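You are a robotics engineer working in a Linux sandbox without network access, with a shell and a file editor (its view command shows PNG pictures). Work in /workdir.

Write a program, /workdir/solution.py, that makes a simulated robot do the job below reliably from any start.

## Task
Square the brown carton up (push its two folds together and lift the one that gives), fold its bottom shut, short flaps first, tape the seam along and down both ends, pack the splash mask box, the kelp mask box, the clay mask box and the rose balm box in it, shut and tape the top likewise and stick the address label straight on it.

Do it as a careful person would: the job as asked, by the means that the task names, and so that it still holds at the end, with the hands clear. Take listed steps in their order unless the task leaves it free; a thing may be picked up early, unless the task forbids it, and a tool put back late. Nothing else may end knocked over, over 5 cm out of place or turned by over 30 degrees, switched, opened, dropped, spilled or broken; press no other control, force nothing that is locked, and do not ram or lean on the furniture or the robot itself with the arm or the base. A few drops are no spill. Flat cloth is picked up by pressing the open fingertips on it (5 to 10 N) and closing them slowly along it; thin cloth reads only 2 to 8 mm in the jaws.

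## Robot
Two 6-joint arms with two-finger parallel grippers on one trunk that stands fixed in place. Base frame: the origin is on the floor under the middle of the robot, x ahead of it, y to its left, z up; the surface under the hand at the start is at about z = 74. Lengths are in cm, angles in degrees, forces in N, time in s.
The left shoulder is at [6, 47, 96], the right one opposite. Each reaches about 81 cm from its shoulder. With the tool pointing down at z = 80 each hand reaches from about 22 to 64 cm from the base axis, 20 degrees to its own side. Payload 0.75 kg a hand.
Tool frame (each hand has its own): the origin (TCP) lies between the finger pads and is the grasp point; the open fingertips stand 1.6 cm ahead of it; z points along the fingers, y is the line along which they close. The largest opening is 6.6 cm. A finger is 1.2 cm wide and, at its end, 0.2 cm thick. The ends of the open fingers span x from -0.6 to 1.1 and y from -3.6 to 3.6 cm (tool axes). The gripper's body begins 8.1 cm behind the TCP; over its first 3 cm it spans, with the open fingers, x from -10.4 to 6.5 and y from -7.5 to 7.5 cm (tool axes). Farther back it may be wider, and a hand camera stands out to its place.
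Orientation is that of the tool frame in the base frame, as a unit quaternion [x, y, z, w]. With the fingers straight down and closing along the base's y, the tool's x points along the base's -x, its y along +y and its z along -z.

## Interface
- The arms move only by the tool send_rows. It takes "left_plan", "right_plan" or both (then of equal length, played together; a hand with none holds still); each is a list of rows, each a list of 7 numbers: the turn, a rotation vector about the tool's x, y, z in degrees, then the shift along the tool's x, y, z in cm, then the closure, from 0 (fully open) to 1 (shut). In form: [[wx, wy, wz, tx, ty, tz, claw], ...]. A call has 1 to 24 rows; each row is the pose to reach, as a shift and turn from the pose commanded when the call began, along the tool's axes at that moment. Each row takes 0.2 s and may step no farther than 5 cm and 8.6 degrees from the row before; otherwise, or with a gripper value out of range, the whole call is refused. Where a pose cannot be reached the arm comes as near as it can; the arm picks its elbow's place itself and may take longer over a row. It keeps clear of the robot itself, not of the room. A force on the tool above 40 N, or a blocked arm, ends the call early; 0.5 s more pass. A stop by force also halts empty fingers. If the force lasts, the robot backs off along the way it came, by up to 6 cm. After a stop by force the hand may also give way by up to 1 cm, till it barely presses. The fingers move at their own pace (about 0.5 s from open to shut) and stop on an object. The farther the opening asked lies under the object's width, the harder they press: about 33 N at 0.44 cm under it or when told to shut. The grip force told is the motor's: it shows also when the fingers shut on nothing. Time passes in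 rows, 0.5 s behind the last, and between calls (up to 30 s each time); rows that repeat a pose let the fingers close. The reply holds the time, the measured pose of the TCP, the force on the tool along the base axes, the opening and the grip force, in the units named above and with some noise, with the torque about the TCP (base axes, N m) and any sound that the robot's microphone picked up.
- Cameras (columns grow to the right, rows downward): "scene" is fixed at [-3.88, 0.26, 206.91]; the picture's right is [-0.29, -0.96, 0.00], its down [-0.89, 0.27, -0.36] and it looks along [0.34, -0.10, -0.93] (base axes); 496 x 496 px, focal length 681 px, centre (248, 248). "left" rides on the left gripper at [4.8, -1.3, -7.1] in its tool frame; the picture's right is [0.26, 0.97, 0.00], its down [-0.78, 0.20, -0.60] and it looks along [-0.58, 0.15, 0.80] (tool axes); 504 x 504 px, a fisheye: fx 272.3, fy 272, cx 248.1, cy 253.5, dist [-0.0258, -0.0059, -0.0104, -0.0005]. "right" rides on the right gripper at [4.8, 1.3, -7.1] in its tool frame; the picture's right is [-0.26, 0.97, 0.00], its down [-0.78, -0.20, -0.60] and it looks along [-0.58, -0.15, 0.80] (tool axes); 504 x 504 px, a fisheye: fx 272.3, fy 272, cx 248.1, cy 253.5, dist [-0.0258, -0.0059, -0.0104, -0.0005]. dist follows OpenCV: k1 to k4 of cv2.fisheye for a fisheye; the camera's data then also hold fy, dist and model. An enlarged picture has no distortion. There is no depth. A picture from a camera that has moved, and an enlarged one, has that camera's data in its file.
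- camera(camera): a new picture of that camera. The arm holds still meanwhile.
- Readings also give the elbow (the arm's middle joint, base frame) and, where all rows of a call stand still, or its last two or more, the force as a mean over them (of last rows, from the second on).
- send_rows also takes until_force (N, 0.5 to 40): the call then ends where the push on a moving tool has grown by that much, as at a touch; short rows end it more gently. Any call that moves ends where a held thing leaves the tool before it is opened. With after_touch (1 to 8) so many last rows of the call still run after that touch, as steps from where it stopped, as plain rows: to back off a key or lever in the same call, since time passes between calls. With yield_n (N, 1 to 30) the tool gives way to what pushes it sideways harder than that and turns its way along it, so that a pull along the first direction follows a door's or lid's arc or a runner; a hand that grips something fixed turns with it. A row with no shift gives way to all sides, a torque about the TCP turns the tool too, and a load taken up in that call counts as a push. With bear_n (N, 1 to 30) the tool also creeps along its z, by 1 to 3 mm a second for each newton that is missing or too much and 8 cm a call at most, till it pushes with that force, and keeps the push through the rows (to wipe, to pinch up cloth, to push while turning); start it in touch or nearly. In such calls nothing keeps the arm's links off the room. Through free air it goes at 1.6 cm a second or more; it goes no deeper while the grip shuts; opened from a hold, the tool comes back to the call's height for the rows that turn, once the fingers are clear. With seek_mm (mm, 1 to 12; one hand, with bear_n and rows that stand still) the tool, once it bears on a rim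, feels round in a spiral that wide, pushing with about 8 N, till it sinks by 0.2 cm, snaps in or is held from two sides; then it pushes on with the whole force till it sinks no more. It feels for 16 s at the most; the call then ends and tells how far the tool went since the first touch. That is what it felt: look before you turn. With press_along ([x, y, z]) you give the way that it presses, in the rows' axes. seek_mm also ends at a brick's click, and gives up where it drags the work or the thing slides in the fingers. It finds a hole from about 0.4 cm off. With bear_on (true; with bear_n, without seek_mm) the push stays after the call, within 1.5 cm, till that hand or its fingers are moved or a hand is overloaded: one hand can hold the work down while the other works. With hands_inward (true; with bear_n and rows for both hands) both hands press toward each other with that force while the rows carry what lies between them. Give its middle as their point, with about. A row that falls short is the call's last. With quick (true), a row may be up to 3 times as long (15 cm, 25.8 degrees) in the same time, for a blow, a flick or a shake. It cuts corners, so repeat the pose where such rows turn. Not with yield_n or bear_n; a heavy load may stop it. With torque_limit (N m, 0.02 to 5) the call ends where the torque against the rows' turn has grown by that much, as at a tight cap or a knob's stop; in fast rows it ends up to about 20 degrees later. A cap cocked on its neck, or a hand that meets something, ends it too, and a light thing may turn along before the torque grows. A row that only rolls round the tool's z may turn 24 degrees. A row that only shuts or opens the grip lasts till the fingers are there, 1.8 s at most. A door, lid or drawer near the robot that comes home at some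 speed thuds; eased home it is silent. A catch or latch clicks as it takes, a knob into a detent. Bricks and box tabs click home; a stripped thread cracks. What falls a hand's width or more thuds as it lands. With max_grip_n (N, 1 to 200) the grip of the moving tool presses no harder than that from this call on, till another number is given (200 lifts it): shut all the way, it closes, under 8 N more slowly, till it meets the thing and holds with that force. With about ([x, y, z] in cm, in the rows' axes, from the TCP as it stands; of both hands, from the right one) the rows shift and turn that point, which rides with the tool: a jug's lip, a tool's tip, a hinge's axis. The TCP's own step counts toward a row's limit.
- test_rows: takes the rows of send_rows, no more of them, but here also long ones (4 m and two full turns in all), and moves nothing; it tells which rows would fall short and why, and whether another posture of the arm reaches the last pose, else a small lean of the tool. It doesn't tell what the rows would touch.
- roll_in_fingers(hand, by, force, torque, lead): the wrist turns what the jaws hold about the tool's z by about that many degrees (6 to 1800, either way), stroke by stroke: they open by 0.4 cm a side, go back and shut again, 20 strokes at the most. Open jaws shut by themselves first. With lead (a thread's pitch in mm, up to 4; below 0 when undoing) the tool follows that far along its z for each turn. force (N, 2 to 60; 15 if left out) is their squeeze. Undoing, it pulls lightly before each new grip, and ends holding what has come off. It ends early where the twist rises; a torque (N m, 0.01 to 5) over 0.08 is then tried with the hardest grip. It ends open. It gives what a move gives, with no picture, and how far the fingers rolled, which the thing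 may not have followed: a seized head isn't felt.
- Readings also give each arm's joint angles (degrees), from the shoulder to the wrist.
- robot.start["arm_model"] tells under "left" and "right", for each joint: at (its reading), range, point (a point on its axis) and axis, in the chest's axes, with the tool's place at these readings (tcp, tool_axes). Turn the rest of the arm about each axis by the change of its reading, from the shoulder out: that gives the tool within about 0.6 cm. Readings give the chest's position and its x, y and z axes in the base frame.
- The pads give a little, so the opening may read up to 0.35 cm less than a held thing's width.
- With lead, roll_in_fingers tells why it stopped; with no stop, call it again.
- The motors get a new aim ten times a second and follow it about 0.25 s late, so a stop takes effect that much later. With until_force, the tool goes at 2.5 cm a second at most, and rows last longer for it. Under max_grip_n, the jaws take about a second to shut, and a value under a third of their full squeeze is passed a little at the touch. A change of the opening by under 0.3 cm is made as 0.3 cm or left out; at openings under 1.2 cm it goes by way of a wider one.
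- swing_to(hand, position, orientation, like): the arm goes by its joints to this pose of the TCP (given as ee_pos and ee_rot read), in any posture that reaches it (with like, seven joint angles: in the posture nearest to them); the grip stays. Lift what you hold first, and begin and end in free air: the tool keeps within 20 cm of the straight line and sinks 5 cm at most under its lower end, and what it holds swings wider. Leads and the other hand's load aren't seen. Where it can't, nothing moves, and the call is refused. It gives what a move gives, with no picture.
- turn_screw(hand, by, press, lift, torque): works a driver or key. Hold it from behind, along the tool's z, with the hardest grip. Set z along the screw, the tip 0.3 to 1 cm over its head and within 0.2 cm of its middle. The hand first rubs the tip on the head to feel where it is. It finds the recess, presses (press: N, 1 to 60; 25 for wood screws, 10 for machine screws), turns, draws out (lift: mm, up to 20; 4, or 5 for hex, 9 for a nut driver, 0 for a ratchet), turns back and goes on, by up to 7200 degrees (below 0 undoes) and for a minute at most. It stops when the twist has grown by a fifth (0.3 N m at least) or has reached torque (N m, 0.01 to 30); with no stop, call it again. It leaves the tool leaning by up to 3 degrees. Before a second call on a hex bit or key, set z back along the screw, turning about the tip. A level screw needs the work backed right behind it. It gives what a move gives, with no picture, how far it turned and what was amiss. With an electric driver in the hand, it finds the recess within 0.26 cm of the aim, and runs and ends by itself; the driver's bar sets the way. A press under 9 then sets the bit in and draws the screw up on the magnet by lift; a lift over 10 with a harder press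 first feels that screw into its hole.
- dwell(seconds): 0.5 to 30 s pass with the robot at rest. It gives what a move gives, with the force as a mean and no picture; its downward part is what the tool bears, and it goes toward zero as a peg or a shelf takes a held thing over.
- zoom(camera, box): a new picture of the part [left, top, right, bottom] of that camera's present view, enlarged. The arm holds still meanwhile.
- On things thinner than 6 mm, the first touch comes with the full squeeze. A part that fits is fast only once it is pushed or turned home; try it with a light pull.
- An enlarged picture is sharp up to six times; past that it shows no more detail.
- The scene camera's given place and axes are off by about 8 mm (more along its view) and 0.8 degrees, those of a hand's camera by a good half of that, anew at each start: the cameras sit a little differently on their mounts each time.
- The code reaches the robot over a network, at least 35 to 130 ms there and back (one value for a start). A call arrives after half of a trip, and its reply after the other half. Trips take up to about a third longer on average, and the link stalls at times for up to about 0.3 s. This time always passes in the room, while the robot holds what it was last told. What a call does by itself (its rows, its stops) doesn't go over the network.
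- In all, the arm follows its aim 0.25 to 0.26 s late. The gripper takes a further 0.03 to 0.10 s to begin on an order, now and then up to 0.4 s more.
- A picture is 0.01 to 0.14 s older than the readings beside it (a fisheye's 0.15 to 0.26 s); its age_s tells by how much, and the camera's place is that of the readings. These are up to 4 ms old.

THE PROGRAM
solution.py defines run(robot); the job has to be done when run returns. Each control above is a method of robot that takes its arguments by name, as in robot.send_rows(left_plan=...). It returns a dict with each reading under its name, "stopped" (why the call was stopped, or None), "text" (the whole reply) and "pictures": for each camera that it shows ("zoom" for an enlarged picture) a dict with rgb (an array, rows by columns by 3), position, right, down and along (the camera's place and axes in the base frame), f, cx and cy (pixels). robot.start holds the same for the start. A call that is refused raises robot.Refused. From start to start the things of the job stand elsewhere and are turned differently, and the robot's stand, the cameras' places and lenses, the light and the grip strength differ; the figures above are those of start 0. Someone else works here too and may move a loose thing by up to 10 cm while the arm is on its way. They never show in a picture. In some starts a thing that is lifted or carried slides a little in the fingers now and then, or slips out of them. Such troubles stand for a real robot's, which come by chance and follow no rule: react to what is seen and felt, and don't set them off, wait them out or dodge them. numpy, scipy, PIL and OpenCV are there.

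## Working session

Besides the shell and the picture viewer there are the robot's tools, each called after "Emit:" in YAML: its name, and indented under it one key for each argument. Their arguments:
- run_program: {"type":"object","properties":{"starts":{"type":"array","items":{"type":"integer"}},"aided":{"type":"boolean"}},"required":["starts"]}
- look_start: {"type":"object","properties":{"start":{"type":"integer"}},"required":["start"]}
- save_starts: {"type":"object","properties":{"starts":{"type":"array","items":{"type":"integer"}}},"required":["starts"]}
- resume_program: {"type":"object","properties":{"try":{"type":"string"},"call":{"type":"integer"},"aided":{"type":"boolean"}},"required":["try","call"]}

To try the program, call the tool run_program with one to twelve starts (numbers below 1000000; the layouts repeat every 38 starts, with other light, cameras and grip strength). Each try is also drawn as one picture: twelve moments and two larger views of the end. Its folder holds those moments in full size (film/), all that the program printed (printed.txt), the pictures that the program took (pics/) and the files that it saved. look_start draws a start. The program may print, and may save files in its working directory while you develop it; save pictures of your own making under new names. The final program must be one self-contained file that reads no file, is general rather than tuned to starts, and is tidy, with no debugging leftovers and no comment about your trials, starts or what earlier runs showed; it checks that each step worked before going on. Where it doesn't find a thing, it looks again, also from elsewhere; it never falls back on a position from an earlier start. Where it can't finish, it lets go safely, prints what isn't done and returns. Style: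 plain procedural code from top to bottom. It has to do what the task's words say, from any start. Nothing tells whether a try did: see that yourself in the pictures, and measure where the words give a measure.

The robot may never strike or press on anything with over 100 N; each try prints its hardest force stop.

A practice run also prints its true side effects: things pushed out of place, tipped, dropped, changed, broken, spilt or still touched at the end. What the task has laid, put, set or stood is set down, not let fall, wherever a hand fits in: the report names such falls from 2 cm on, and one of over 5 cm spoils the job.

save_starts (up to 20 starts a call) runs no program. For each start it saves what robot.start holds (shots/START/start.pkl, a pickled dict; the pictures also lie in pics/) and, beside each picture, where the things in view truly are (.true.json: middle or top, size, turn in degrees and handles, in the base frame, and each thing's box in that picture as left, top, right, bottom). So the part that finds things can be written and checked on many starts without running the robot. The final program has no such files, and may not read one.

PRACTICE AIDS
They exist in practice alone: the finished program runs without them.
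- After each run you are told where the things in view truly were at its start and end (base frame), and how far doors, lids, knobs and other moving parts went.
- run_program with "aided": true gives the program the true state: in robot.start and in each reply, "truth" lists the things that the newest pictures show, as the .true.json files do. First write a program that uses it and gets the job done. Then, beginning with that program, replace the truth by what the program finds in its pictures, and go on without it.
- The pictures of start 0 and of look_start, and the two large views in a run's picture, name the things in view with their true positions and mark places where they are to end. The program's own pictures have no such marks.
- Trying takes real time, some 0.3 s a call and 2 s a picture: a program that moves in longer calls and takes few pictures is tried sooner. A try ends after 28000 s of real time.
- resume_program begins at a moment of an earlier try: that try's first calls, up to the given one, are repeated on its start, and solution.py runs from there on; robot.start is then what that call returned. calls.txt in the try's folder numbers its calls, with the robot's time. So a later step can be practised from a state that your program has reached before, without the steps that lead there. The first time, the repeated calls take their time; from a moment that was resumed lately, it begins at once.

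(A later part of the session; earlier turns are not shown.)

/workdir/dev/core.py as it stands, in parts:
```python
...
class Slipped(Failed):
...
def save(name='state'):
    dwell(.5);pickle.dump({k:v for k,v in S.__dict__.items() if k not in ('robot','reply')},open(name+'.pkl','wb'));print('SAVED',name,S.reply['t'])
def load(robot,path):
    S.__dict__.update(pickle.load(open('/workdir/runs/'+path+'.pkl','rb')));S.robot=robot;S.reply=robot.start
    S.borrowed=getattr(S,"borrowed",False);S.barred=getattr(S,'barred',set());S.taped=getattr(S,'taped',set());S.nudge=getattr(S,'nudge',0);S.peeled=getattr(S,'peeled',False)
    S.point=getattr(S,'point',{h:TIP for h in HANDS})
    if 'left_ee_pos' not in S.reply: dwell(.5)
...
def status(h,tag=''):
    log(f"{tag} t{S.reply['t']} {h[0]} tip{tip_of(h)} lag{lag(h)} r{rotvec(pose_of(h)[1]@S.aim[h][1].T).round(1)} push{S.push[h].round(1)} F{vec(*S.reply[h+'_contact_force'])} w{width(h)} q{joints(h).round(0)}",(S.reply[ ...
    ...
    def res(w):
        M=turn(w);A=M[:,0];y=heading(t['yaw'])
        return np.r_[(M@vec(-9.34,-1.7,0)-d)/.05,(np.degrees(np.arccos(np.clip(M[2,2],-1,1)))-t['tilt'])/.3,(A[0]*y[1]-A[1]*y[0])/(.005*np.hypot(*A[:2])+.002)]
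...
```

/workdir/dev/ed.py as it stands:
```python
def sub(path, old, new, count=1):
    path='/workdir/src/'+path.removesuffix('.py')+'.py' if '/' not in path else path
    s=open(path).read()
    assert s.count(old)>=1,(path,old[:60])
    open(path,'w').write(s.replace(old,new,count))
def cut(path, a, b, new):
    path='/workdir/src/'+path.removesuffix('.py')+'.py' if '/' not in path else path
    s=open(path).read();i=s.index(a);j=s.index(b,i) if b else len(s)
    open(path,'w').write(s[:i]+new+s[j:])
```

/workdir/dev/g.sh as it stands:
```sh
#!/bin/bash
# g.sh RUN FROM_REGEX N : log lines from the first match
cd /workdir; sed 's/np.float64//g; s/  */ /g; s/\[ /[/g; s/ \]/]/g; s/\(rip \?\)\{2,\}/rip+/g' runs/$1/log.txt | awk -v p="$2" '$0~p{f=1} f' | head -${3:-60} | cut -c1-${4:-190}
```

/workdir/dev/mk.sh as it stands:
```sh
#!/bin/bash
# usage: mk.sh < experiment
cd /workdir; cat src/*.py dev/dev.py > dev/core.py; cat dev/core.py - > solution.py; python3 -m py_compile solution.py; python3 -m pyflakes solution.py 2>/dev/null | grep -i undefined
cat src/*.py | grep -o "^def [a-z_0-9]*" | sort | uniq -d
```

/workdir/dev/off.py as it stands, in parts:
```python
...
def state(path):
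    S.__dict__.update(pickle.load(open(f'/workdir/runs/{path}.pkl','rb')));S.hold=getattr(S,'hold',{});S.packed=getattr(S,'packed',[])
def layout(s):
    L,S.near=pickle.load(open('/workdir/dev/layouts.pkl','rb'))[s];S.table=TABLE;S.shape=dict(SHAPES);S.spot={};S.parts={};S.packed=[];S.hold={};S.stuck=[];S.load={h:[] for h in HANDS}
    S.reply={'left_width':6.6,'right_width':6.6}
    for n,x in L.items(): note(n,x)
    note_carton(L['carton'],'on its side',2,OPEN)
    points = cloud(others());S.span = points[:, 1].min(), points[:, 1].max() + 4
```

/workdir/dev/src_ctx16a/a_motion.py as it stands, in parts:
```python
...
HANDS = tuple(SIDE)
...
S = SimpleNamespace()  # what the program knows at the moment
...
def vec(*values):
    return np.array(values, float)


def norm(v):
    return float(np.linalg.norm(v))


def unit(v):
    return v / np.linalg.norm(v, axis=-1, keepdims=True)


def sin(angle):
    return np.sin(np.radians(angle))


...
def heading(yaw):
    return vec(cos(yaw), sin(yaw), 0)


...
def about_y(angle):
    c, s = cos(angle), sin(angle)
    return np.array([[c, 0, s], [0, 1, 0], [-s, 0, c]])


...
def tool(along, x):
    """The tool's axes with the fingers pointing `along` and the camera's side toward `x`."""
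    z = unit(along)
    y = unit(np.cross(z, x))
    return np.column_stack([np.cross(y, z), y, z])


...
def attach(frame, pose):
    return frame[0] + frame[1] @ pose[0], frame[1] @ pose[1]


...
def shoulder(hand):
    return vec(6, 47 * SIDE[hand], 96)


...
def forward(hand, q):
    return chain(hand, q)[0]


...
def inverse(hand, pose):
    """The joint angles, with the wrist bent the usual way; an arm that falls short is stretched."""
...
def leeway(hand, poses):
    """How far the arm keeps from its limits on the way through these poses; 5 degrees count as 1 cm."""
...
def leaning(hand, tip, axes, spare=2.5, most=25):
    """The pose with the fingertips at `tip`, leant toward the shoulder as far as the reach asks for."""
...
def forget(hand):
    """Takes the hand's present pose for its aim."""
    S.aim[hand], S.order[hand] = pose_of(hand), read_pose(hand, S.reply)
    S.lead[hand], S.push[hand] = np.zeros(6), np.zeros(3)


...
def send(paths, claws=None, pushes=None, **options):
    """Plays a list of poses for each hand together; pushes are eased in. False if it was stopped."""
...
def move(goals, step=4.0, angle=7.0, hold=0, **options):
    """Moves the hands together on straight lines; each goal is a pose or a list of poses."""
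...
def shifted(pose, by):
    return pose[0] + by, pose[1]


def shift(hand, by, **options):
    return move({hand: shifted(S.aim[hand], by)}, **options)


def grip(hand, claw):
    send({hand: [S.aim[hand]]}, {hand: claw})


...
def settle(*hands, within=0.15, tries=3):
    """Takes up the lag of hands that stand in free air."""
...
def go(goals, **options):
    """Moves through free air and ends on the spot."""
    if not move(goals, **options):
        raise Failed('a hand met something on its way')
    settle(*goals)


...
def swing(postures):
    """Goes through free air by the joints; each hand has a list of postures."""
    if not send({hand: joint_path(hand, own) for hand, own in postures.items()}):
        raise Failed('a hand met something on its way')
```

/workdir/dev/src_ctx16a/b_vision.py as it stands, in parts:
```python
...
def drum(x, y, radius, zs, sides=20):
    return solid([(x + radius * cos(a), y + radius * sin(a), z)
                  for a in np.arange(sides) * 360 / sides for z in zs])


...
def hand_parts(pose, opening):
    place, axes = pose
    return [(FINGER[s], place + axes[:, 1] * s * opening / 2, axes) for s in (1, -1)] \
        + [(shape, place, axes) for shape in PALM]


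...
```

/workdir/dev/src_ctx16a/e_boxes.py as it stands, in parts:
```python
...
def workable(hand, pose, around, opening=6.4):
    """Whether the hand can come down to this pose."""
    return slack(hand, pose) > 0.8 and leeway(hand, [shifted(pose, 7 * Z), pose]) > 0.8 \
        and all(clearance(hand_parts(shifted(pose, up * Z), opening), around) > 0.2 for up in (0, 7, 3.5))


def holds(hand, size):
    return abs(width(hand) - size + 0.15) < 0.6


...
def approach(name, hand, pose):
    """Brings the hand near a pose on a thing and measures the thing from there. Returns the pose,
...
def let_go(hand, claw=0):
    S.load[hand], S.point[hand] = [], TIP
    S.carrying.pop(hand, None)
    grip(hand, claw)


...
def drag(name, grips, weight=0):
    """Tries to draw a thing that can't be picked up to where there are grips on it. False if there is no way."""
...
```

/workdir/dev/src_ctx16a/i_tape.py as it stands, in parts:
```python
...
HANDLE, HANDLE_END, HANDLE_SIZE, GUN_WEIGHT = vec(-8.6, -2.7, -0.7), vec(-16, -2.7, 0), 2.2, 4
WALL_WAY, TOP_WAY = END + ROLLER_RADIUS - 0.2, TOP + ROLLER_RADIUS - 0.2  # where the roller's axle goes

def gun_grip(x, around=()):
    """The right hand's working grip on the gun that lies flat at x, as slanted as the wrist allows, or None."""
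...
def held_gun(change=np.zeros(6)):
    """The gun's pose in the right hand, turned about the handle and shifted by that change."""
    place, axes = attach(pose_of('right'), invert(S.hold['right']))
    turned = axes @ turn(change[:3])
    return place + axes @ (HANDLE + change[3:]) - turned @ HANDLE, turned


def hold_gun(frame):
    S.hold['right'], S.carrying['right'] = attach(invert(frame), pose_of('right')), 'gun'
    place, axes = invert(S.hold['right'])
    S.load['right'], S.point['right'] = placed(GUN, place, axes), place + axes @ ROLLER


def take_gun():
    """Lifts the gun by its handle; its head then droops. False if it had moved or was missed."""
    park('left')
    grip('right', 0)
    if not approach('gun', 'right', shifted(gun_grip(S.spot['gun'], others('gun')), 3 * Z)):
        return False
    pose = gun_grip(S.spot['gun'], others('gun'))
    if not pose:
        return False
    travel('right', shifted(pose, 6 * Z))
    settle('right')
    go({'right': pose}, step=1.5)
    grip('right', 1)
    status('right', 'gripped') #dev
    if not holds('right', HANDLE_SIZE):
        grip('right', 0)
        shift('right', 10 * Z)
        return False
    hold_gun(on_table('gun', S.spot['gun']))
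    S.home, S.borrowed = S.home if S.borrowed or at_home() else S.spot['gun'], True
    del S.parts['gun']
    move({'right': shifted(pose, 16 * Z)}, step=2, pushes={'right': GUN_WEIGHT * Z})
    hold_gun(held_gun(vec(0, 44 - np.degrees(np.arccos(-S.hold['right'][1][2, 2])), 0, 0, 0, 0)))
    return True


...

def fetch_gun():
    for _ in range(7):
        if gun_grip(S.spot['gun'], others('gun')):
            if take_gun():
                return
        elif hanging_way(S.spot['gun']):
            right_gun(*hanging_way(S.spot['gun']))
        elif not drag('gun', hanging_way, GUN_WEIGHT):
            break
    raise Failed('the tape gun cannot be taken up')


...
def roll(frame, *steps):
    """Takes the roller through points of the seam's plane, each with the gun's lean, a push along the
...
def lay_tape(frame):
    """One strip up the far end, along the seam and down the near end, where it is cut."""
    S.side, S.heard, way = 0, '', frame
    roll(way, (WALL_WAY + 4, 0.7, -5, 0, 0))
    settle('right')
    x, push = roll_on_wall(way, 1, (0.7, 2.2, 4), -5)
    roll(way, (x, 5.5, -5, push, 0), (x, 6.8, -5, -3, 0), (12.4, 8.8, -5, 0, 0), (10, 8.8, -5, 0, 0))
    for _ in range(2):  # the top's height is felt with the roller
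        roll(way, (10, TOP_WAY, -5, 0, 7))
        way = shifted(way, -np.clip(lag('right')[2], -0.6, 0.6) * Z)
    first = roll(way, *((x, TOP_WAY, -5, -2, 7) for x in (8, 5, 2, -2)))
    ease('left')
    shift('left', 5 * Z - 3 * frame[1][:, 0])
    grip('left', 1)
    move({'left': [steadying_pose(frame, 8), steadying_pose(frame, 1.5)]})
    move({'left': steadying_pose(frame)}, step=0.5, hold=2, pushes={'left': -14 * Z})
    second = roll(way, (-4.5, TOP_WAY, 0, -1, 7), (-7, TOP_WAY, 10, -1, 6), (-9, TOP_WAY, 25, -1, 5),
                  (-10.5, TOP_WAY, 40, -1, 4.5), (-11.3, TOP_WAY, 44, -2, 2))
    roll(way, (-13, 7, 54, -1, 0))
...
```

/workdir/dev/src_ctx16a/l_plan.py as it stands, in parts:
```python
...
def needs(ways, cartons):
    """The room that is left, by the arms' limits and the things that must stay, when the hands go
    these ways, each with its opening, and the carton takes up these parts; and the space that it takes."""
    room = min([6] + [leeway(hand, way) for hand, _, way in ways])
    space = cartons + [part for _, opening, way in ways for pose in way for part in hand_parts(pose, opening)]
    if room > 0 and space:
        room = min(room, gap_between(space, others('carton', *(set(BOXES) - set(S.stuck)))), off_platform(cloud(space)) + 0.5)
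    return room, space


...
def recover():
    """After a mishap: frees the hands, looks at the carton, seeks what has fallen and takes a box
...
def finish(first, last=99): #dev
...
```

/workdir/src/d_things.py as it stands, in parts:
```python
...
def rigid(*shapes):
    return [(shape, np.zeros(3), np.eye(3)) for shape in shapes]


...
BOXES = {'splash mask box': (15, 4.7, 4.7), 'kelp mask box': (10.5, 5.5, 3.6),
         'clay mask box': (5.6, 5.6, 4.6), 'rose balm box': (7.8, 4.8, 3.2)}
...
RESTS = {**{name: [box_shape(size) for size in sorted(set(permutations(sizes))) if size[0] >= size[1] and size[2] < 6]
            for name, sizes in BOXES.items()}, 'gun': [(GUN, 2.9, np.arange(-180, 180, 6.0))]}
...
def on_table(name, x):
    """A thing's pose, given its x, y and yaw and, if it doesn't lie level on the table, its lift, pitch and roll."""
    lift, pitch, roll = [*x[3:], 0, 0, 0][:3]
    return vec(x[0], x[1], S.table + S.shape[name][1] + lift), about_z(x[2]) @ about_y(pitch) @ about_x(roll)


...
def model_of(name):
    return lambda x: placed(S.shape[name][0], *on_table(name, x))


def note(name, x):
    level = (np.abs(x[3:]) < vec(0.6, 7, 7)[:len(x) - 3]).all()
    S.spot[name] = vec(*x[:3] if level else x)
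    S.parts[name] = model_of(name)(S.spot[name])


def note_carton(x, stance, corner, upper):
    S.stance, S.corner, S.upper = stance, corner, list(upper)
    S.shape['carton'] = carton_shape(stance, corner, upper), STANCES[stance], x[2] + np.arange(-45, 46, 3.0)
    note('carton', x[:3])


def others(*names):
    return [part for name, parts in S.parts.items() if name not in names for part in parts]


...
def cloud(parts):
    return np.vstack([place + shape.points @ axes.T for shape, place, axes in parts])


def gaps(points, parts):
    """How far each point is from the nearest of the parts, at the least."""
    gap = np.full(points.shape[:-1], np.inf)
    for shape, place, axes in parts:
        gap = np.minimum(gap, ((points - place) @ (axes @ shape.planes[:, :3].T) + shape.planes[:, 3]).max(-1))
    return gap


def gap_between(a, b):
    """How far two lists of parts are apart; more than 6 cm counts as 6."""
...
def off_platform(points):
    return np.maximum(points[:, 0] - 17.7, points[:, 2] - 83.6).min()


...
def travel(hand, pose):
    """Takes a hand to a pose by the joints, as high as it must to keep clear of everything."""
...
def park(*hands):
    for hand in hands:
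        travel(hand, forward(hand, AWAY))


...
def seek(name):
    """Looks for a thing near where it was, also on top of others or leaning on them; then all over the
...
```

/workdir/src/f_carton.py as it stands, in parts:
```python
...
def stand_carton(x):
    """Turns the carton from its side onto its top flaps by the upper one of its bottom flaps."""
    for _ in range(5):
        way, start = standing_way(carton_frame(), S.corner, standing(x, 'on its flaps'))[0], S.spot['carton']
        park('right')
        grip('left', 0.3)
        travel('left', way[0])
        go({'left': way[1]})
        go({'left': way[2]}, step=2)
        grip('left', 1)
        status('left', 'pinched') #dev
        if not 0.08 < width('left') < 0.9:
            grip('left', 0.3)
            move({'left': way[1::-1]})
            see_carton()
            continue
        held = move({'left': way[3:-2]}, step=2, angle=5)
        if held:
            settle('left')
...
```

```bash
cd /workdir; cat > /tmp/e.py <<'E'
exec(open('/workdir/dev/ed.py').read())
sub('a_motion.py',"""def grip(hand, claw):
    send({hand: [S.aim[hand]]}, {hand: claw})""","""def grip(hand, claw, force=200):
    send({hand: [S.aim[hand]]}, {hand: claw}, max_grip_n=force)""")
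sub('a_motion.py',"""    \"\"\"Moves through free air and ends on the spot.\"\"\"
    if not move(goals, **options):
""","""    \"\"\"Moves through free air and ends on the spot; an arm that falls short on the way goes on once more.\"\"\"
    if not move(goals, **options) and (S.reply['stopped'] or not move(goals, **options)):
""")
sub('i_tape.py',"""    grip('right', 1)
    status('right', 'gripped') #dev
    if not holds('right', HANDLE_SIZE):
        grip('right', 0)""","""    grip('right', 1, LOOSE)
    status('right', 'gripped') #dev
    if not holds('right', HANDLE_SIZE):
        grip('right', 0)""")
cut('i_tape.py',"    move({'right': shifted(pose, 16 * Z)}, step=2, pushes","def fetch_gun","""    droop = 44 - np.degrees(np.arccos(-S.hold['right'][1][2, 2]))
    move({'right': shifted(pose, 21 * sin(droop) * Z)}, step=1.5, pushes={'right': GUN_WEIGHT / 2 * Z})
    status('right', 'drooped %d' % droop) #dev
    grip('right', 1)
    move({'right': shifted(pose, 16 * Z)}, step=2, pushes={'right': GUN_WEIGHT * Z})
    status('right', S.reply['right_finger_force']) #dev
    hold_gun(held_gun(vec(0, droop, 0, 0, 0, 0)))
    return True


def end_grip(x, slant, side, by=0 * Z):
    \"\"\"The right hand, either way round, on the handle's end of the gun that lies at x on either face.\"\"\"
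    place, axes = on_table('gun', x)
    level = axes * vec(1, *[np.sign(axes[2, 2])] * 2)
    return leaning('right', place + axes @ HANDLE_END + by, level @ about_y(-slant) @ tool(-Z, side * X), 2, 35)


def hanging_way(x):
    \"\"\"Which way round to take the handle's end of the gun that lies at x, and how to lift it, or None.\"\"\"
    end, face = attach(on_table('gun', x), (HANDLE_END, np.eye(3)))[0], np.sign(on_table('gun', x)[1][2, 2])
    inward = (shoulder('right') - end) * vec(1, 1, 0)
    for dip, side, slant, reach in product((1.6, 0.6), (-face, face), (15, 0, 30, -15, -30), (52, 44)):
        top = 33 * Z + max(0, norm(inward) - reach) * unit(inward)
        way = [end_grip(x, slant, side, share * top - dip * Z) for share in (0, 0.3, 1)]
        if workable('right', way[0], others('gun'), 4.6) and leeway('right', way) > 0.5:
            return side, way
    return None


def homing_way(side):
    \"\"\"The way of the gun that hangs by its handle's end: its nose is swung forward and set down, and
    the handle is lowered till it lies at home.\"\"\"
    arc = [(8, 32), (8, 32), (8, 26), (2, 22), (-2, 18), (-2, 8), (0, -1.6)]
    ways = [[end_grip(S.home, slant - 25 * (k == 0), side, ahead * heading(S.home[2]) + up * Z)
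             for k, (ahead, up) in enumerate(arc)] for slant in (30, 20, 10, 0)]
    return max(ways, key=lambda way: min(0.8, leeway('right', way)))


def right_gun(side, way):
    \"\"\"Brings a gun that lies askew home: it hangs loosely by its handle's end, is turned round if it
    had fallen on its other face, and is laid down nose first.\"\"\"
    flipped = on_table('gun', S.spot['gun'])[1][2, 2] < 0
    log('right_gun', S.spot['gun'], side, flipped) #dev
    park('left')
    grip('right', 0.3)
    pose = approach('gun', 'right', way[0])
    if not pose:
        return
    go({'right': pose}, step=1.5)
    grip('right', 1, LOOSE)
    status('right', 'gripped') #dev
    if holds('right', HANDLE_SIZE):
        S.hold['right'], S.carrying['right'], S.borrowed = (0 * Z, np.eye(3)), 'gun', True
        S.load['right'] = rigid(drum(0, 0, 7, (0, 28)))
        del S.parts['gun']
        move({'right': way[1:]}, step=2, pushes={'right': GUN_WEIGHT * Z})
        status('right', 'hangs'); S.robot.camera(camera='scene'); S.robot.camera(camera='right') #dev
        travel('right', homing_way(side)[0])
        way = homing_way(-side if flipped else side)
        swing({'right': [inverse('right', way[0])]})
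        status('right', 'home'); S.robot.camera(camera='right') #dev
        grip('right', 1)
        move({'right': way[1:]}, step=1.5, hold=1, pushes={'right': 0 * Z})
        status('right', 'laid') #dev
        S.spot['gun'] = S.home
    let_go('right', 0.3)
    shift('right', 10 * Z, step=2.5)
    seek('gun')


""")
sub('i_tape.py',"WALL_WAY, TOP_WAY =","LOOSE = 14  # a grip in which the gun turns by its own weight\nWALL_WAY, TOP_WAY =")
sub('i_tape.py',"roll(way, (10, TOP_WAY, -5, 0, 7))","roll(way, (9, TOP_WAY, -5, -1, 7))")
sub('i_tape.py',"for x in (8, 5, 2, -2)","for x in (7.5, 5, 2, -2)")
sub('l_plan.py',"""        room = min(room, gap_between(space, others('carton', *(set(BOXES) - set(S.stuck)))), off_platform(cloud(space)) + 0.5)
""","""        told = [part for hand, opening, way in ways for pose in way
                for part in hand_parts(forward(hand, inverse(hand, pose) - S.zero[hand]), opening)]
        room = min(room, gap_between(space, others('carton', *(set(BOXES) - set(S.stuck)))),
                   off_platform(cloud(space)) + 0.5, off_platform(cloud(cartons + told)))
""")
E
python3 /tmp/e.py; cat > /tmp/g.py <<'E'
exec(open('/workdir/dev/off.py').read())
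log=print
state('117_start2/state')
S.reply={'left_width':6.6,'right_width':6.6};S.shape['gun']=RESTS['gun'][0]
note('gun',vec(66.15,-28.86,107.26));print(hanging_way(S.spot['gun']) is not None)
rng=np.random.default_rng(0);res={}
hull=S.parts['others']
for k in range(150):
    x=vec(rng.uniform(48,68),rng.uniform(-45,-18),rng.uniform(-180,180),0,0,180*rng.integers(2));note('gun',x);x=S.spot['gun']
    if gap_between(S.parts['gun'],S.parts['carton'])<0 or gaps(cloud(S.parts['gun']),hull).min()<-3.5: continue
    r='grip' if gun_grip(x,others('gun')) else 'hang' if hanging_way(x) else 'none'
    res.setdefault(r,[]).append(x)
print({k:len(v) for k,v in res.items()})
for x in res['none']: print(x.round(),attach(on_table('gun',x),(HANDLE_END,np.eye(3)))[0].round())
for s in range(38):
    layout(s);S.home=S.spot['gun'];print(s,S.home.round(),['%.1f'%leeway('right',homing_way(k)) for k in (-1,1)],end='; ')
E
python3 /tmp/g.py
```

```text
True
{'hang': 46, 'none': 24, 'grip': 26}
[  54.  -34. -170.    0.    0.  180.] [ 70. -33.  76.]
[ 55. -30. -64.   0.   0. 180.] [ 51. -14.  76.]
[ 65. -24. -94.   0.   0. 180.] [68. -8. 76.]
[ 57. -23. -97.   0.   0. 180.] [62. -8. 76.]
[ 67. -45. 131.] [ 80. -55.  76.]
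[ 67. -41. 170.   0.   0. 180.] [ 82. -46.  76.]
[ 64. -20. -84.] [60. -4. 76.]
[ 49. -36. -25.   0.   0. 180.] [ 36. -26.  76.]
[ 53. -26. 160.   0.   0. 180.] [ 68. -34.  76.]
[ 57. -32. 172.   0.   0. 180.] [ 72. -37.  76.]
[ 63. -22. -91.   0.   0. 180.] [66. -6. 76.]
[  52.  -35. -157.    0.    0.  180.] [ 67. -31.  76.]
[  58.  -18. -114.] [62. -3. 76.]
[ 60. -27. 149.   0.   0. 180.] [ 72. -38.  76.]
[ 53. -35. -30.   0.   0. 180.] [ 40. -25.  76.]
[  56.  -29. -136.] [ 66. -16.  76.]
[ 62. -23. 143.   0.   0. 180.] [ 73. -35.  76.]
[  55.  -20. -108.] [57. -3. 76.]
[ 59. -34. 177.] [ 76. -32.  76.]
[ 67. -41. 127.] [ 79. -52.  76.]
[ 62. -20. 116.] [ 71. -34.  76.]
[  53.  -23. -118.    0.    0.  180.] [ 63. -10.  76.]
[ 59. -18. 121.] [ 70. -31.  76.]
[  64.  -39. -153.    0.    0.  180.] [ 80. -34.  76.]
0 [ 42. -61.   0.] ['2.8', '2.9']; 1 [ 55. -50.  12.] ['1.3', '1.3']; 2 [ 46. -49.   0.] ['0.6', '0.6']; 3 [ 48. -50.   1.] ['0.3', '0.2']; 4 [ 51. -64.   0.] ['1.9', '1.9']; 5 [ 47. -56.   6.] ['2.3', '2.4']; 6 [ 57. -68.  56.] ['1.1', '0.9']; 7 [ 53. -41. -60.] ['4.8', '4.8']; 8 [ 63. -52.  18.] ['2.0', '2.0']; 9 [ 50. -70.   0.] ['2.7', '2.8']; 10 [ 63. -61. -16.] ['2.3', '-0.9']; 11 [ 51. -51.  11.] ['1.8', '1.9']; 12 [ 64. -51.   8.] ['1.5', '1.3']; 13 [ 58. -42.   9.] ['1.6', '0.6']; 14 [ 61. -40.  31.] ['2.1', '2.1']; 15 [ 62. -49. -11.] ['2.1', '0.5']; 16 [ 49. -56.  12.] ['2.5', '2.6']; 17 [ 46. -48.   8.] ['0.8', '2.4']; 18 [ 54. -62. -10.] ['0.9', '0.7']; 19 [ 50. -46.  20.] ['2.1', '2.2']; 20 [ 54. -58. -28.] ['0.8', '1.0']; 21 [ 57. -57.   6.] ['1.1', '1.1']; 22 [ 51. -57.  56.] ['3.2', '3.3']; 23 [ 54. -45.  22.] ['1.6', '1.7']; 24 [ 52. -42.  10.] ['1.1', '0.7']; 25 [ 56. -50.  -2.] ['0.3', '-0.0']; 26 [ 44. -55.   0.] ['1.2', '2.8']; 27 [ 64. -51.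  16.] ['1.7', '1.6']; 28 [ 60. -46. -50.] ['2.7', '3.0']; 29 [ 43. -70.   0.] ['3.4', '3.4']; 30 [ 56. -60.  14.] ['3.0', '3.0']; 31 [ 46. -40.  24.] ['2.1', '2.6']; 32 [ 57. -50.  -9.] ['0.8', '-0.3']; 33 [ 53. -41.  10.] ['1.1', '0.6']; 34 [ 55. -61.  16.] ['3.4', '3.4']; 35 [ 50. -62. -44.] ['2.0', '2.1']; 36 [ 52. -62.  10.] ['2.9', '2.9']; 37 [ 62. -64.  -1.] ['0.9', '0.9']; 
```

```bash
cd /workdir; cat > /tmp/g.py <<'E'
exec(open('/workdir/dev/off.py').read())
log=lambda *a:0
class Done(Exception): pass
def park(*a): raise Done
state('117_start2/state')
S.reply={'left_width':6.6,'right_width':6.6};S.shape['gun']=RESTS['gun'][0]
rng=np.random.default_rng(0);res={}
hull=S.parts['others']
for k in range(150):
    x=vec(rng.uniform(48,68),rng.uniform(-45,-18),rng.uniform(-180,180),0,0,180*rng.integers(2));note('gun',x);x=S.spot['gun']
    if gap_between(S.parts['gun'],S.parts['carton'])<0 or gaps(cloud(S.parts['gun']),hull).min()<-3.5: continue
    r='grip' if gun_grip(x,others('gun')) else 'hang' if hanging_way(x) else 'none'
    if r=='none':
        t=time.time()
        try: drag('gun',hanging_way,4)
        except Done: r='drag'
        print(r,x.round(),'%.0fs'%(time.time()-t))
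    res.setdefault(r,[]).append(x)
print({k:len(v) for k,v in res.items()})
E
timeout 550 python3 /tmp/g.py | tr '\n' ';'
```

```text
none [  54.  -34. -170.    0.    0.  180.] 0s;none [ 55. -30. -64.   0.   0. 180.] 0s;none [ 65. -24. -94.   0.   0. 180.] 1s;drag [ 57. -23. -97.   0.   0. 180.] 0s;drag [ 67. -45. 131.] 0s;drag [ 67. -41. 170.   0.   0. 180.] 1s;none [ 64. -20. -84.] 1s;none [ 49. -36. -25.   0.   0. 180.] 0s;none [ 53. -26. 160.   0.   0. 180.] 0s;drag [ 57. -32. 172.   0.   0. 180.] 0s;none [ 63. -22. -91.   0.   0. 180.] 1s;none [  52.  -35. -157.    0.    0.  180.] 0s;none [  58.  -18. -114.] 0s;drag [ 60. -27. 149.   0.   0. 180.] 0s;none [ 53. -35. -30.   0.   0. 180.] 0s;none [  56.  -29. -136.] 1s;none [ 62. -23. 143.   0.   0. 180.] 1s;none [  55.  -20. -108.] 0s;none [ 59. -34. 177.] 1s;drag [ 67. -41. 127.] 0s;none [ 62. -20. 116.] 1s;none [  53.  -23. -118.    0.    0.  180.] 0s;none [ 59. -18. 121.] 1s;drag [  64.  -39. -153.    0.    0.  180.] 1s;{'hang': 46, 'none': 17, 'grip': 26, 'drag': 7};
```

```bash
cd /workdir; cat > /tmp/e.py <<'E'
exec(open('/workdir/dev/ed.py').read())
sub('e_boxes.py',"""                and gap_between([part for x in spots[1:] for part in model_of(name)(x)], around) > 0.8 \\
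""","""                and all(gap_between([part for x in spots[1:] for part in model_of(name)(x)], parts)
                        > min(0.8, gap_between(S.parts[name], parts)) for own, parts in S.parts.items() if own != name) \\
""")
sub('f_carton.py',"""        go({'left': way[2]}, step=2)
        grip('left', 1)
""","""        if any(move({'left': way[2]}, step=2) for _ in range(2)):
            settle('left')
            grip('left', 1)
""")
E
python3 /tmp/e.py; timeout 550 python3 /tmp/g.py | tail -1; dev/at.sh 115_start17; cat dev/mocks.sh; cat /tmp/sq.py
```

```text
{'hang': 46, 'none': 11, 'grip': 26, 'drag': 13}
s0 187.9 call 108
s1 194.4 call 109
s2 514.7 call 348
#!/bin/bash
# usage: mocks.sh [flags] layouts...
cd /workdir; F=(); A=(); B=(); k=0
for a in "$@"; do if [[ $a == -* ]]; then F+=($a); fi; done
L=$(for a in "$@"; do [[ $a == -* ]] || echo $a; done); [ -z "$L" ] && L=$(seq 0 37)
echo $L | tr ' ' '\n' | OMP_NUM_THREADS=1 xargs -P2 -n3 timeout 200 python3 dev/mock.py ${F[@]} 2>&1 | sort -n | sed 's/ shifts / s/; s/ drags / d/; s/ cdrag / c/; s/ slides / l/; s/mock\.//'
import sys; L=[int(a) for a in sys.argv[1:]]; sys.argv=sys.argv[:1]; __name__='x'
exec(open('/workdir/dev/mock.py').read())
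del STEPS[3:]
for s in L: mock(s)
```

```bash
cd /workdir; dev/mk.sh <<'E'
def run(robot):
    t=robot.start['t']
    if 725<t<740:
        load(robot,'115_start2/s3')
        for h in HANDS: forget(h)
        S.claw={'left':0,'right':0.75}
        note_carton(vec(39.51,-10.62,-33.76),S.stance,89.1,[53,91,52,89])
        S.home=S.spot['gun'];S.borrowed=True;del S.parts['gun'];S.spot['gun']=vec(62,-22,0)
        recover();save('found');finish(4,4)
    elif t>1400:
        load(robot,'115_start7/s7');finish(8,8)
    else:
        load(robot,'115_start17/s1');finish(2,3)
E
(seq 0 37 | OMP_NUM_THREADS=1 xargs -n5 python3 /tmp/sq.py > /tmp/sq.txt 2>&1 &)
```

```text
(no output)
```

Emit:
resume_program:
  try: "115_start2"
  call: 452
  aided: true

```text
start 2: the program ran to its end; ended at 2534 s after 1055 calls; force stops 0; side effects: none; picture: runs/118_start2/film.png
truly, at the start (base frame, cm): brown carton middle [41.2, -8.3, 74.2], turned -90.0 degrees; splash mask box middle [35.7, 9.8, 76.3], turned 0.0 degrees; brown carton inside top [36.2, -8.3, 81.8], turned -90.0 degrees; kelp mask box middle [54.0, 9.1, 75.8], turned -61.0 degrees; clay mask box middle [43.7, 31.9, 76.3], turned -104.0 degrees; rose balm box middle [31.2, 24.7, 75.6], turned 108.0 degrees; address label middle [52.7, 22.8, 81.5], turned -90.0 degrees; brown carton front bottom flap middle [31.8, -8.3, 74.2], turned to 0.0 degrees (shut 90.0, open 0.0); brown carton left bottom flap middle [32.2, -4.7, 74.8], turned to 0.0 degrees (shut 90.0, open 0.0); brown carton back bottom flap middle [31.8, -23.2, 75.1], turned to 0.0 degrees (shut 90.0, open 0.0); brown carton left wall middle [41.2, -4.7, 74.8], turned to 2.0 degrees (shut 90.0, open 0.0); brown carton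 back wall middle [41.2, -23.2, 75.1], turned to 178.0 degrees (shut 90.0, open 0.0); label feeder middle [55.3, 22.7, 77.7], turned -90.0 degrees; brown carton left top flap middle [50.2, -4.7, 74.8], turned to 0.0 degrees (shut 90.0, open 0.0); brown carton front top flap middle [50.6, -8.3, 74.2], turned to 0.0 degrees (shut 90.0, open 0.0); brown carton back top flap middle [50.6, -23.2, 75.1], turned to 0.0 degrees (shut 90.0, open 0.0)
truly, at the end (base frame, cm): brown carton middle [35.4, -17.2, 87.1], turned -34.0 degrees; splash mask box middle [30.7, 36.4, 76.3], turned 1.0 degrees; brown carton inside top [39.7, -10.8, 92.1], turned -34.0 degrees; kelp mask box middle [57.4, 35.8, 75.8], turned -1.0 degrees; clay mask box middle [43.7, 31.9, 76.3], turned -104.0 degrees; rose balm box middle [31.2, 24.7, 75.6], turned 108.0 degrees; address label middle [52.7, 22.8, 81.5], turned -90.0 degrees; white clay brush middle [49.5, 51.7, 81.0], turned -90.0 degrees; pink massage stone middle [43.2, 51.8, 78.5], turned -90.0 degrees; jade face roller middle [55.1, 51.8, 80.8], turned -90.0 degrees; small pink bowl middle [33.2, 46.7, 75.8], turned -90.0 degrees; red tape gun middle [44.1, -49.6, 76.9], turned 11.0 degrees; drying stand middle [48.7, 51.7, 75.5], turned -90.0 degrees; bamboo tray middle [42.7, 70.2, 75.5], turned -90.0 degrees
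truly, parts that move: brown carton front bottom flap turns from 90 (shut) to 0 (open) degrees: 0 at the start, 0 to 90.1 on the way, 90.1 at the end; brown carton left bottom flap turns from 90 (shut) to 0 (open) degrees: 0 at the start, 0 to 90.9 on the way, 90.9 at the end; brown carton back bottom flap turns from 90 (shut) to 0 (open) degrees: 0 at the start, 0 to 90.4 on the way, 90.4 at the end; brown carton left wall turns from 90 (shut) to 0 (open) degrees: 2 at the start, 2 to 89.3 on the way, 89 at the end; brown carton back wall turns from 90 (shut) to 0 (open) degrees: 178 at the start, 90.7 to 178 on the way, 91 at the end; brown carton left top flap turns from 90 (shut) to 0 (open) degrees: 0 at the start, 0 to 0 on the way, 0 at the end; brown carton front top flap turns from 90 (shut) to 0 (open) degrees: 0 at the start, -0.2 to 0.6 on the way, -0.2 at the end; brown carton back top flap turns from 90 (shut) to 0 (open) degrees: 0 at the start, 0 to 2.1 on the way, 1.9 at the end
SAVED found 791.3
Trouble: the tape gun cannot be taken up.
Trouble: the tape gun cannot be taken up.
Trouble: the tape gun cannot be taken up.
Trouble: the gun slipped out of the fingers.
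Trouble: the gun slipped out of the fingers.
SAVED s4 2526.4
The carton is packed, taped and labelled.
```

```bash
cd /workdir; dev/g.sh 118_start2 "." 400 170 | grep -v "^   \?true\|^ true\|^see\|^[-0-9.]* [-0-9.]* -\?[0-9]* r[0-9]" | head -90; cat /tmp/sq.txt | cut -c1-100 | awk '!/ok|done/' | head -20
```

```text
find gun [66.12 -28.84 107.18 -0.04 0.08 -0.01] 0.69 next [] cpu 11
== 4 tape the bottom 791.3 cpu 12
right_gun [66.12 -28.84 107.18] -1.0 False
confirm 798.8 gun True [66.12 -28.82 106.94] d [0.01 0.02 -0.24] 0.63
gripped t804.8 r tip[73.39 -43.39 76.31] lag[-0.02 0.05 -0.43] r[0.3 -0.3 -0.6] push[0. 0. 0.] F[1.6 -2.3 -0.1] w3.1 q[-1. 63. 43. 17. 49. -112.] 
find gun [66.37 -28.67 105.79 -0.04 -0.18 0.22] 0.69 next [] cpu 21
right_gun [66.37 -28.67 105.79] -1.0 False
confirm 847.2 gun True [66.38 -28.66 105.59] d [0.01 0.01 -0.2] 0.61
gripped t853.5 r tip[73.47 -43.13 76.5] lag[-0.19 -0.21 -0.62] r[0.6 -0.3 -0.3] push[0. 0. 0.] F[-0.1 -0.8 0.3] w3.08 q[-1. 64. 41. 17. 51. -110.] 
find gun [66.38 -28.66 106.35 -0.05 -0.35 0.16] 0.70 next [] cpu 31
right_gun [66.38 -28.66 106.35] -1.0 False
confirm 896.3 gun True [66.4 -28.67 106.02] d [0.02 -0. -0.33] 0.62
gripped t901.8 r tip[73.38 -43.44 75.82] lag[0.03 0.15 0.06] r[-0.4 0.1 -0.1] push[0. 0. 0.] F[3. 0.4 1.] w3.27 q[-1. 64. 43. 16. 49. -111.] 
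find gun [66.38 -28.63 105.25 -0.03 -0.26 0.16] 0.70 next [] cpu 42
right_gun [66.38 -28.63 105.25] -1.0 False
confirm 945.2 gun True [66.38 -28.64 105.1] d [0. -0.01 -0.15] 0.62
gripped t951.3 r tip[73.22 -43.37 76.22] lag[-0.06 -0.02 -0.34] r[-0.2 0. 0.1] push[0. 0. 0.] F[-0.1 0. 0.5] w3.1 q[-1. 64. 42. 16. 50. -110.] 
find gun [66.42 -28.63 104.88 -0.06 -0.23 -0.07] 0.71 next [] cpu 51
right_gun [66.42 -28.63 104.88] -1.0 False
confirm 994.2 gun True [66.41 -28.63 104.79] d [-0.01 -0.01 -0.09] 0.62
gripped t998.4 r tip[73.21 -43.62 75.91] lag[-0.1 0.21 -0.03] r[-0.1 -0.4 -0.1] push[0. 0. 0.] F[-5.6 0.1 2.7] w3.23 q[-1. 64. 43. 17. 49. -111.] 
find gun [66.41 -28.63 104.49 -0.07 -0.31 0.18] 0.71 next [] cpu 61
right_gun [66.41 -28.63 104.49] -1.0 False
confirm 1040.7 gun True [66.42 -28.62 104.24] d [0.02 0.01 -0.25] 0.62
gripped t1045.2 r tip[72.98 -43.36 75.99] lag[-0. -0.1 -0.11] r[0. 0.1 0.7] push[0. 0. 0.] F[-4.2 -1.3 2.] w3.12 q[-1. 65. 41. 17. 52. -110.] 
find gun [66.41 -28.57 103.98 -0.04 -0.24 0.07] 0.70 next [] cpu 71
right_gun [66.41 -28.57 103.98] -1.0 False
confirm 1088.5 gun True [66.42 -28.57 103.72] d [0.01 -0. -0.27] 0.64
gripped t1091.9 r tip[72.7 -43.29 75.54] lag[0.13 -0.18 0.34] r[-0.2 0.3 0.5] push[0. 0. 0.] F[-2.3 -0.5 4.2] w3.25 q[-1. 64. 43. 17. 51. -110.] 
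find gun [66.27 -28.58 103.57 -0.04 -0.16 0.29] 0.70 next [] cpu 81
TROUBLE the tape gun cannot be taken up 1118.3
 t1118.3 l tip[32.41 56.61 107.85] lag[0.58 0.21 -0.32] r[0.2 -0.2 0.6] push[0. 0. 0.] F[-0.4 0. -1.] w6.6 q[-20. -21. 106. -0. 85. 1.] 
 t1118.3 r tip[32.63 -57.02 107.77] lag[0.35 0.2 -0.25] r[0.1 -1.2 -0.2] push[0. 0. 0.] F[2.1 -0.3 0.8] w6.6 q[-21. -21. 106. 1. 84. -1.] 
right_gun [66.27 -28.58 103.57] -1.0 False
confirm 1164.0 gun True [66.27 -28.58 103.32] d [0.01 0.01 -0.24] 0.63
gripped t1170.2 r tip[72.66 -43.88 75.96] lag[-0.07 0.35 -0.08] r[-0.5 -0.2 0.2] push[0. 0. 0.] F[-0.8 0. 0.9] w3.13 q[-1. 64. 43. 16. 52. -109.] 
find gun [66.2 -28.52 103.14 -0.06 -0.25 -0.07] 0.70 next [] cpu 94
right_gun [66.2 -28.52 103.14] -1.0 False
confirm 1213.2 gun True [66.2 -28.52 102.9] d [-0. -0. -0.24] 0.62
gripped t1217.8 r tip[72.04 -43.74 75.41] lag[0.36 0.22 0.46] r[-0.7 0.9 0.4] push[0. 0. 0.] F[-4.9 -1.1 2.8] w3.08 q[-1. 64. 42. 16. 54. -109.] 
find gun [65.97 -28.54 102.05 -0.02 -0.41 0.03] 0.71 next [] cpu 103
right_gun [65.97 -28.54 102.05] -1.0 False
confirm 1260.0 gun True [65.97 -28.56 101.77] d [0. -0.03 -0.27] 0.64
gripped t1263.9 r tip[71.83 -43.65 75.7] lag[0.05 -0.02 0.18] r[0.1 0.2 -0.2] push[0. 0. 0.] F[-1.3 -0.2 3.4] w3.08 q[-1. 64. 41. 16. 55. -107.] 
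find gun [65.9 -28.54 101.39 -0.03 -0.18 0.31] 0.70 next [] cpu 114
right_gun [65.9 -28.54 101.39] -1.0 False
confirm 1306.8 gun True [65.91 -28.53 101.08] d [0.01 0. -0.32] 0.63
gripped t1313.4 r tip[72.13 -43.54 76.72] lag[-0.5 -0.18 -0.84] r[0.1 -1.1 0.6] push[0. 0. 0.] F[-2.7 -0.5 -0.6] w2.83 q[-1. 63. 42. 17. 54. -108.] 
find gun [66.01 -28.56 102.7 -0.04 -0.29 0.24] 0.71 next [] cpu 124
right_gun [66.01 -28.56 102.7] -1.0 False
confirm 1356.4 gun True [66.02 -28.56 102.27] d [0.01 0. -0.42] 0.63
gripped t1360.9 r tip[71.79 -43.74 75.56] lag[0.27 0.12 0.32] r[-0.3 0.9 -0.1] push[0. 0. 0.] F[1.9 -0.4 4.9] w3.08 q[-1. 64. 42. 16. 54. -107.] 
find gun [65.66 -28.69 102.52 -0.03 -0.3 0.17] 0.71 next [] cpu 133
right_gun [65.66 -28.69 102.52] -1.0 False
confirm 1403.2 gun True [65.69 -28.71 102.24] d [0.03 -0.02 -0.28] 0.62
gripped t1409.5 r tip[71.28 -43.83 75.85] lag[0.45 0.06 0.03] r[0.2 1.3 0.6] push[0. 0. 0.] F[2. 0.9 1.4] w2.91 q[-2. 64. 42. 17. 57. -108.] 
find gun [65.76 -28.64 100.53 0.01 -0.06 0.43] 0.69 next [] cpu 143
right_gun [65.76 -28.64 100.53] -1.0 False
confirm 1452.4 gun True [65.76 -28.65 100.09] d [0. -0.01 -0.44] 0.63
gripped t1458.6 r tip[71.17 -43.88 75.68] lag[0.05 -0.05 0.2] r[-0.1 -0.2 0.1] push[0. 0. 0.] F[2.5 -0.6 -0.2] w3.0 q[-2. 64. 43. 17. 56. -106.] 
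find gun [65.64 -28.62 100.06 -0.04 -0.39 0.12] 0.71 next [] cpu 153
TROUBLE the tape gun cannot be taken up 1484.6
 t1484.6 l tip[32.5 56.8 107.66] lag[0.48 0.03 -0.14] r[-0.2 0.1 0.7] push[0. 0. 0.] F[0.9 -0.2 0.2] w6.6 q[-20. -21. 105. 0. 85. 0.] 
 t1484.6 r tip[32.62 -56.88 107.47] lag[0.36 0.05 0.05] r[0.3 -1.3 -0.2] push[0. 0. 0.] F[2.1 -1. 1.5] w6.6 q[-21. -21. 106. 1. 84. -1.] 
right_gun [65.64 -28.62 100.06] -1.0 False
confirm 1526.3 gun True [65.67 -28.62 99.43] d [0.02 0. -0.63] 0.64
gripped t1532.7 r tip[70.94 -44.08 74.72] lag[0.02 0.12 0.16] r[-0.3 -0.2 -0.4] push[0. 0. 0.] F[5.7 0.5 -0.3] w2.73 q[3. 64. 43. -1. 55. -96.] 
find gun [65.47 -28.64 99.47 -0.05 -0.43 0.21] 0.71 next [] cpu 163
right_gun [65.47 -28.64 99.47] -1.0 False
confirm 1573.4 gun True [65.5 -28.62 98.82] d [0.02 0.01 -0.65] 0.64
gripped t1579.7 r tip[70.94 -44. 75.44] lag[-0.32 -0.03 -0.57] r[0.6 -0.3 0.1] push[0. 0. 0.] F[-2.8 0.3 2.5] w2.82 q[3. 64. 41. 0. 58. -96.] 
find gun [65.5 -28.62 99.85 -0.04 -0.3 0.36] 0.70 next [] cpu 172
right_gun [65.5 -28.62 99.85] -1.0 False
confirm 1621.3 gun True [65.53 -28.62 99.28] d [0.03 -0. -0.56] 0.65
gripped t1627.5 r tip[71.35 -43.62 75.53] lag[-0.58 -0.36 -0.65] r[0.2 -1.1 0.6] push[0. 0. 0.] F[1.1 -0.7 3.7] w2.86 q[3. 63. 43. -0. 55. -97.] 
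find gun [65.52 -28.63 101.32 -0.03 -0.32 0.12] 0.71 next [] cpu 181
right_gun [65.52 -28.63 101.32] -1.0 False
confirm 1669.5 gun True [65.54 -28.64 100.86] d [0.02 -0.01 -0.46] 0.63
gripped t1675.7 r tip[71.17 -43.92 75.63] lag[0.03 0.08 0.25] r[-0.5 0.2 0.] push[0. 0. 0.] F[1.3 -0.4 1.5] w2.92 q[-1. 64. 42. 16. 57. -106.] 
find gun [65.65 -28.57 100.16 -0.04 -0.3 0.26] 0.71 next [] cpu 190
right_gun [65.65 -28.57 100.16] -1.0 False
confirm 1718.3 gun True [65.68 -28.57 99.59] d [0.03 0.01 -0.58] 0.63
gripped t1723.7 r tip[71.23 -43.91 75.24] lag[-0.23 0.01 -0.36] r[-0.3 -0.3 0.3] push[0. 0. 0.] F[0.9 -0.3 -0.2] w2.83 q[3. 64. 41. -1. 56. -97.] 
find gun [65.68 -28.56 100.19 -0.05 -0.32 0.22] 0.70 next [] cpu 200
right_gun [65.68 -28.56 100.19] -1.0 False
confirm 1766.4 gun True [65.69 -28.54 99.64] d [0. 0.01 -0.55] 0.64
gripped t1771.1 r tip[71.08 -43.76 75.] lag[-0.05 -0.1 -0.12] r[0.3 0.1 0.2] push[0. 0. 0.] F[-4.6 -0.6 3.1] w2.81 q[3. 64. 41. 0. 56. -97.] 
find gun [65.5 -28.54 100.18 -0.02 -0.32 0.43] 0.70 next [] cpu 209
right_gun [65.5 -28.54 100.18] -1.0 False
confirm 1812.9 gun True [65.52 -28.55 99.55] d [0.03 -0.01 -0.63] 0.64
Traceback (most recent call last):
  File "/tmp/sq.py", line 4, in <module>
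    for s in L: mock(s)
                ~~~~^^^
  File "<string>", line 91, in mock
  File "<string>", line 2331, in plan
  File "<string>", line 2331, in <lambda>
  File "<string>", line 2286, in turning_needs
  File "<string>", line 71, in needs
  File "<string>", line 2271, in needs
AttributeError: 'types.SimpleNamespace' object has no attribute 'zero'
Traceback (most recent call last):
  File "/tmp/sq.py", line 4, in <module>
    for s in L: mock(s)
                ~~~~^^^
  File "<string>", line 91, in mock
  File "<string>", line 2331, in plan
  File "<string>", line 2331, in <lambda>
  File "<string>", line 2286, in turning_needs
  File "<string>", line 71, in needs
```

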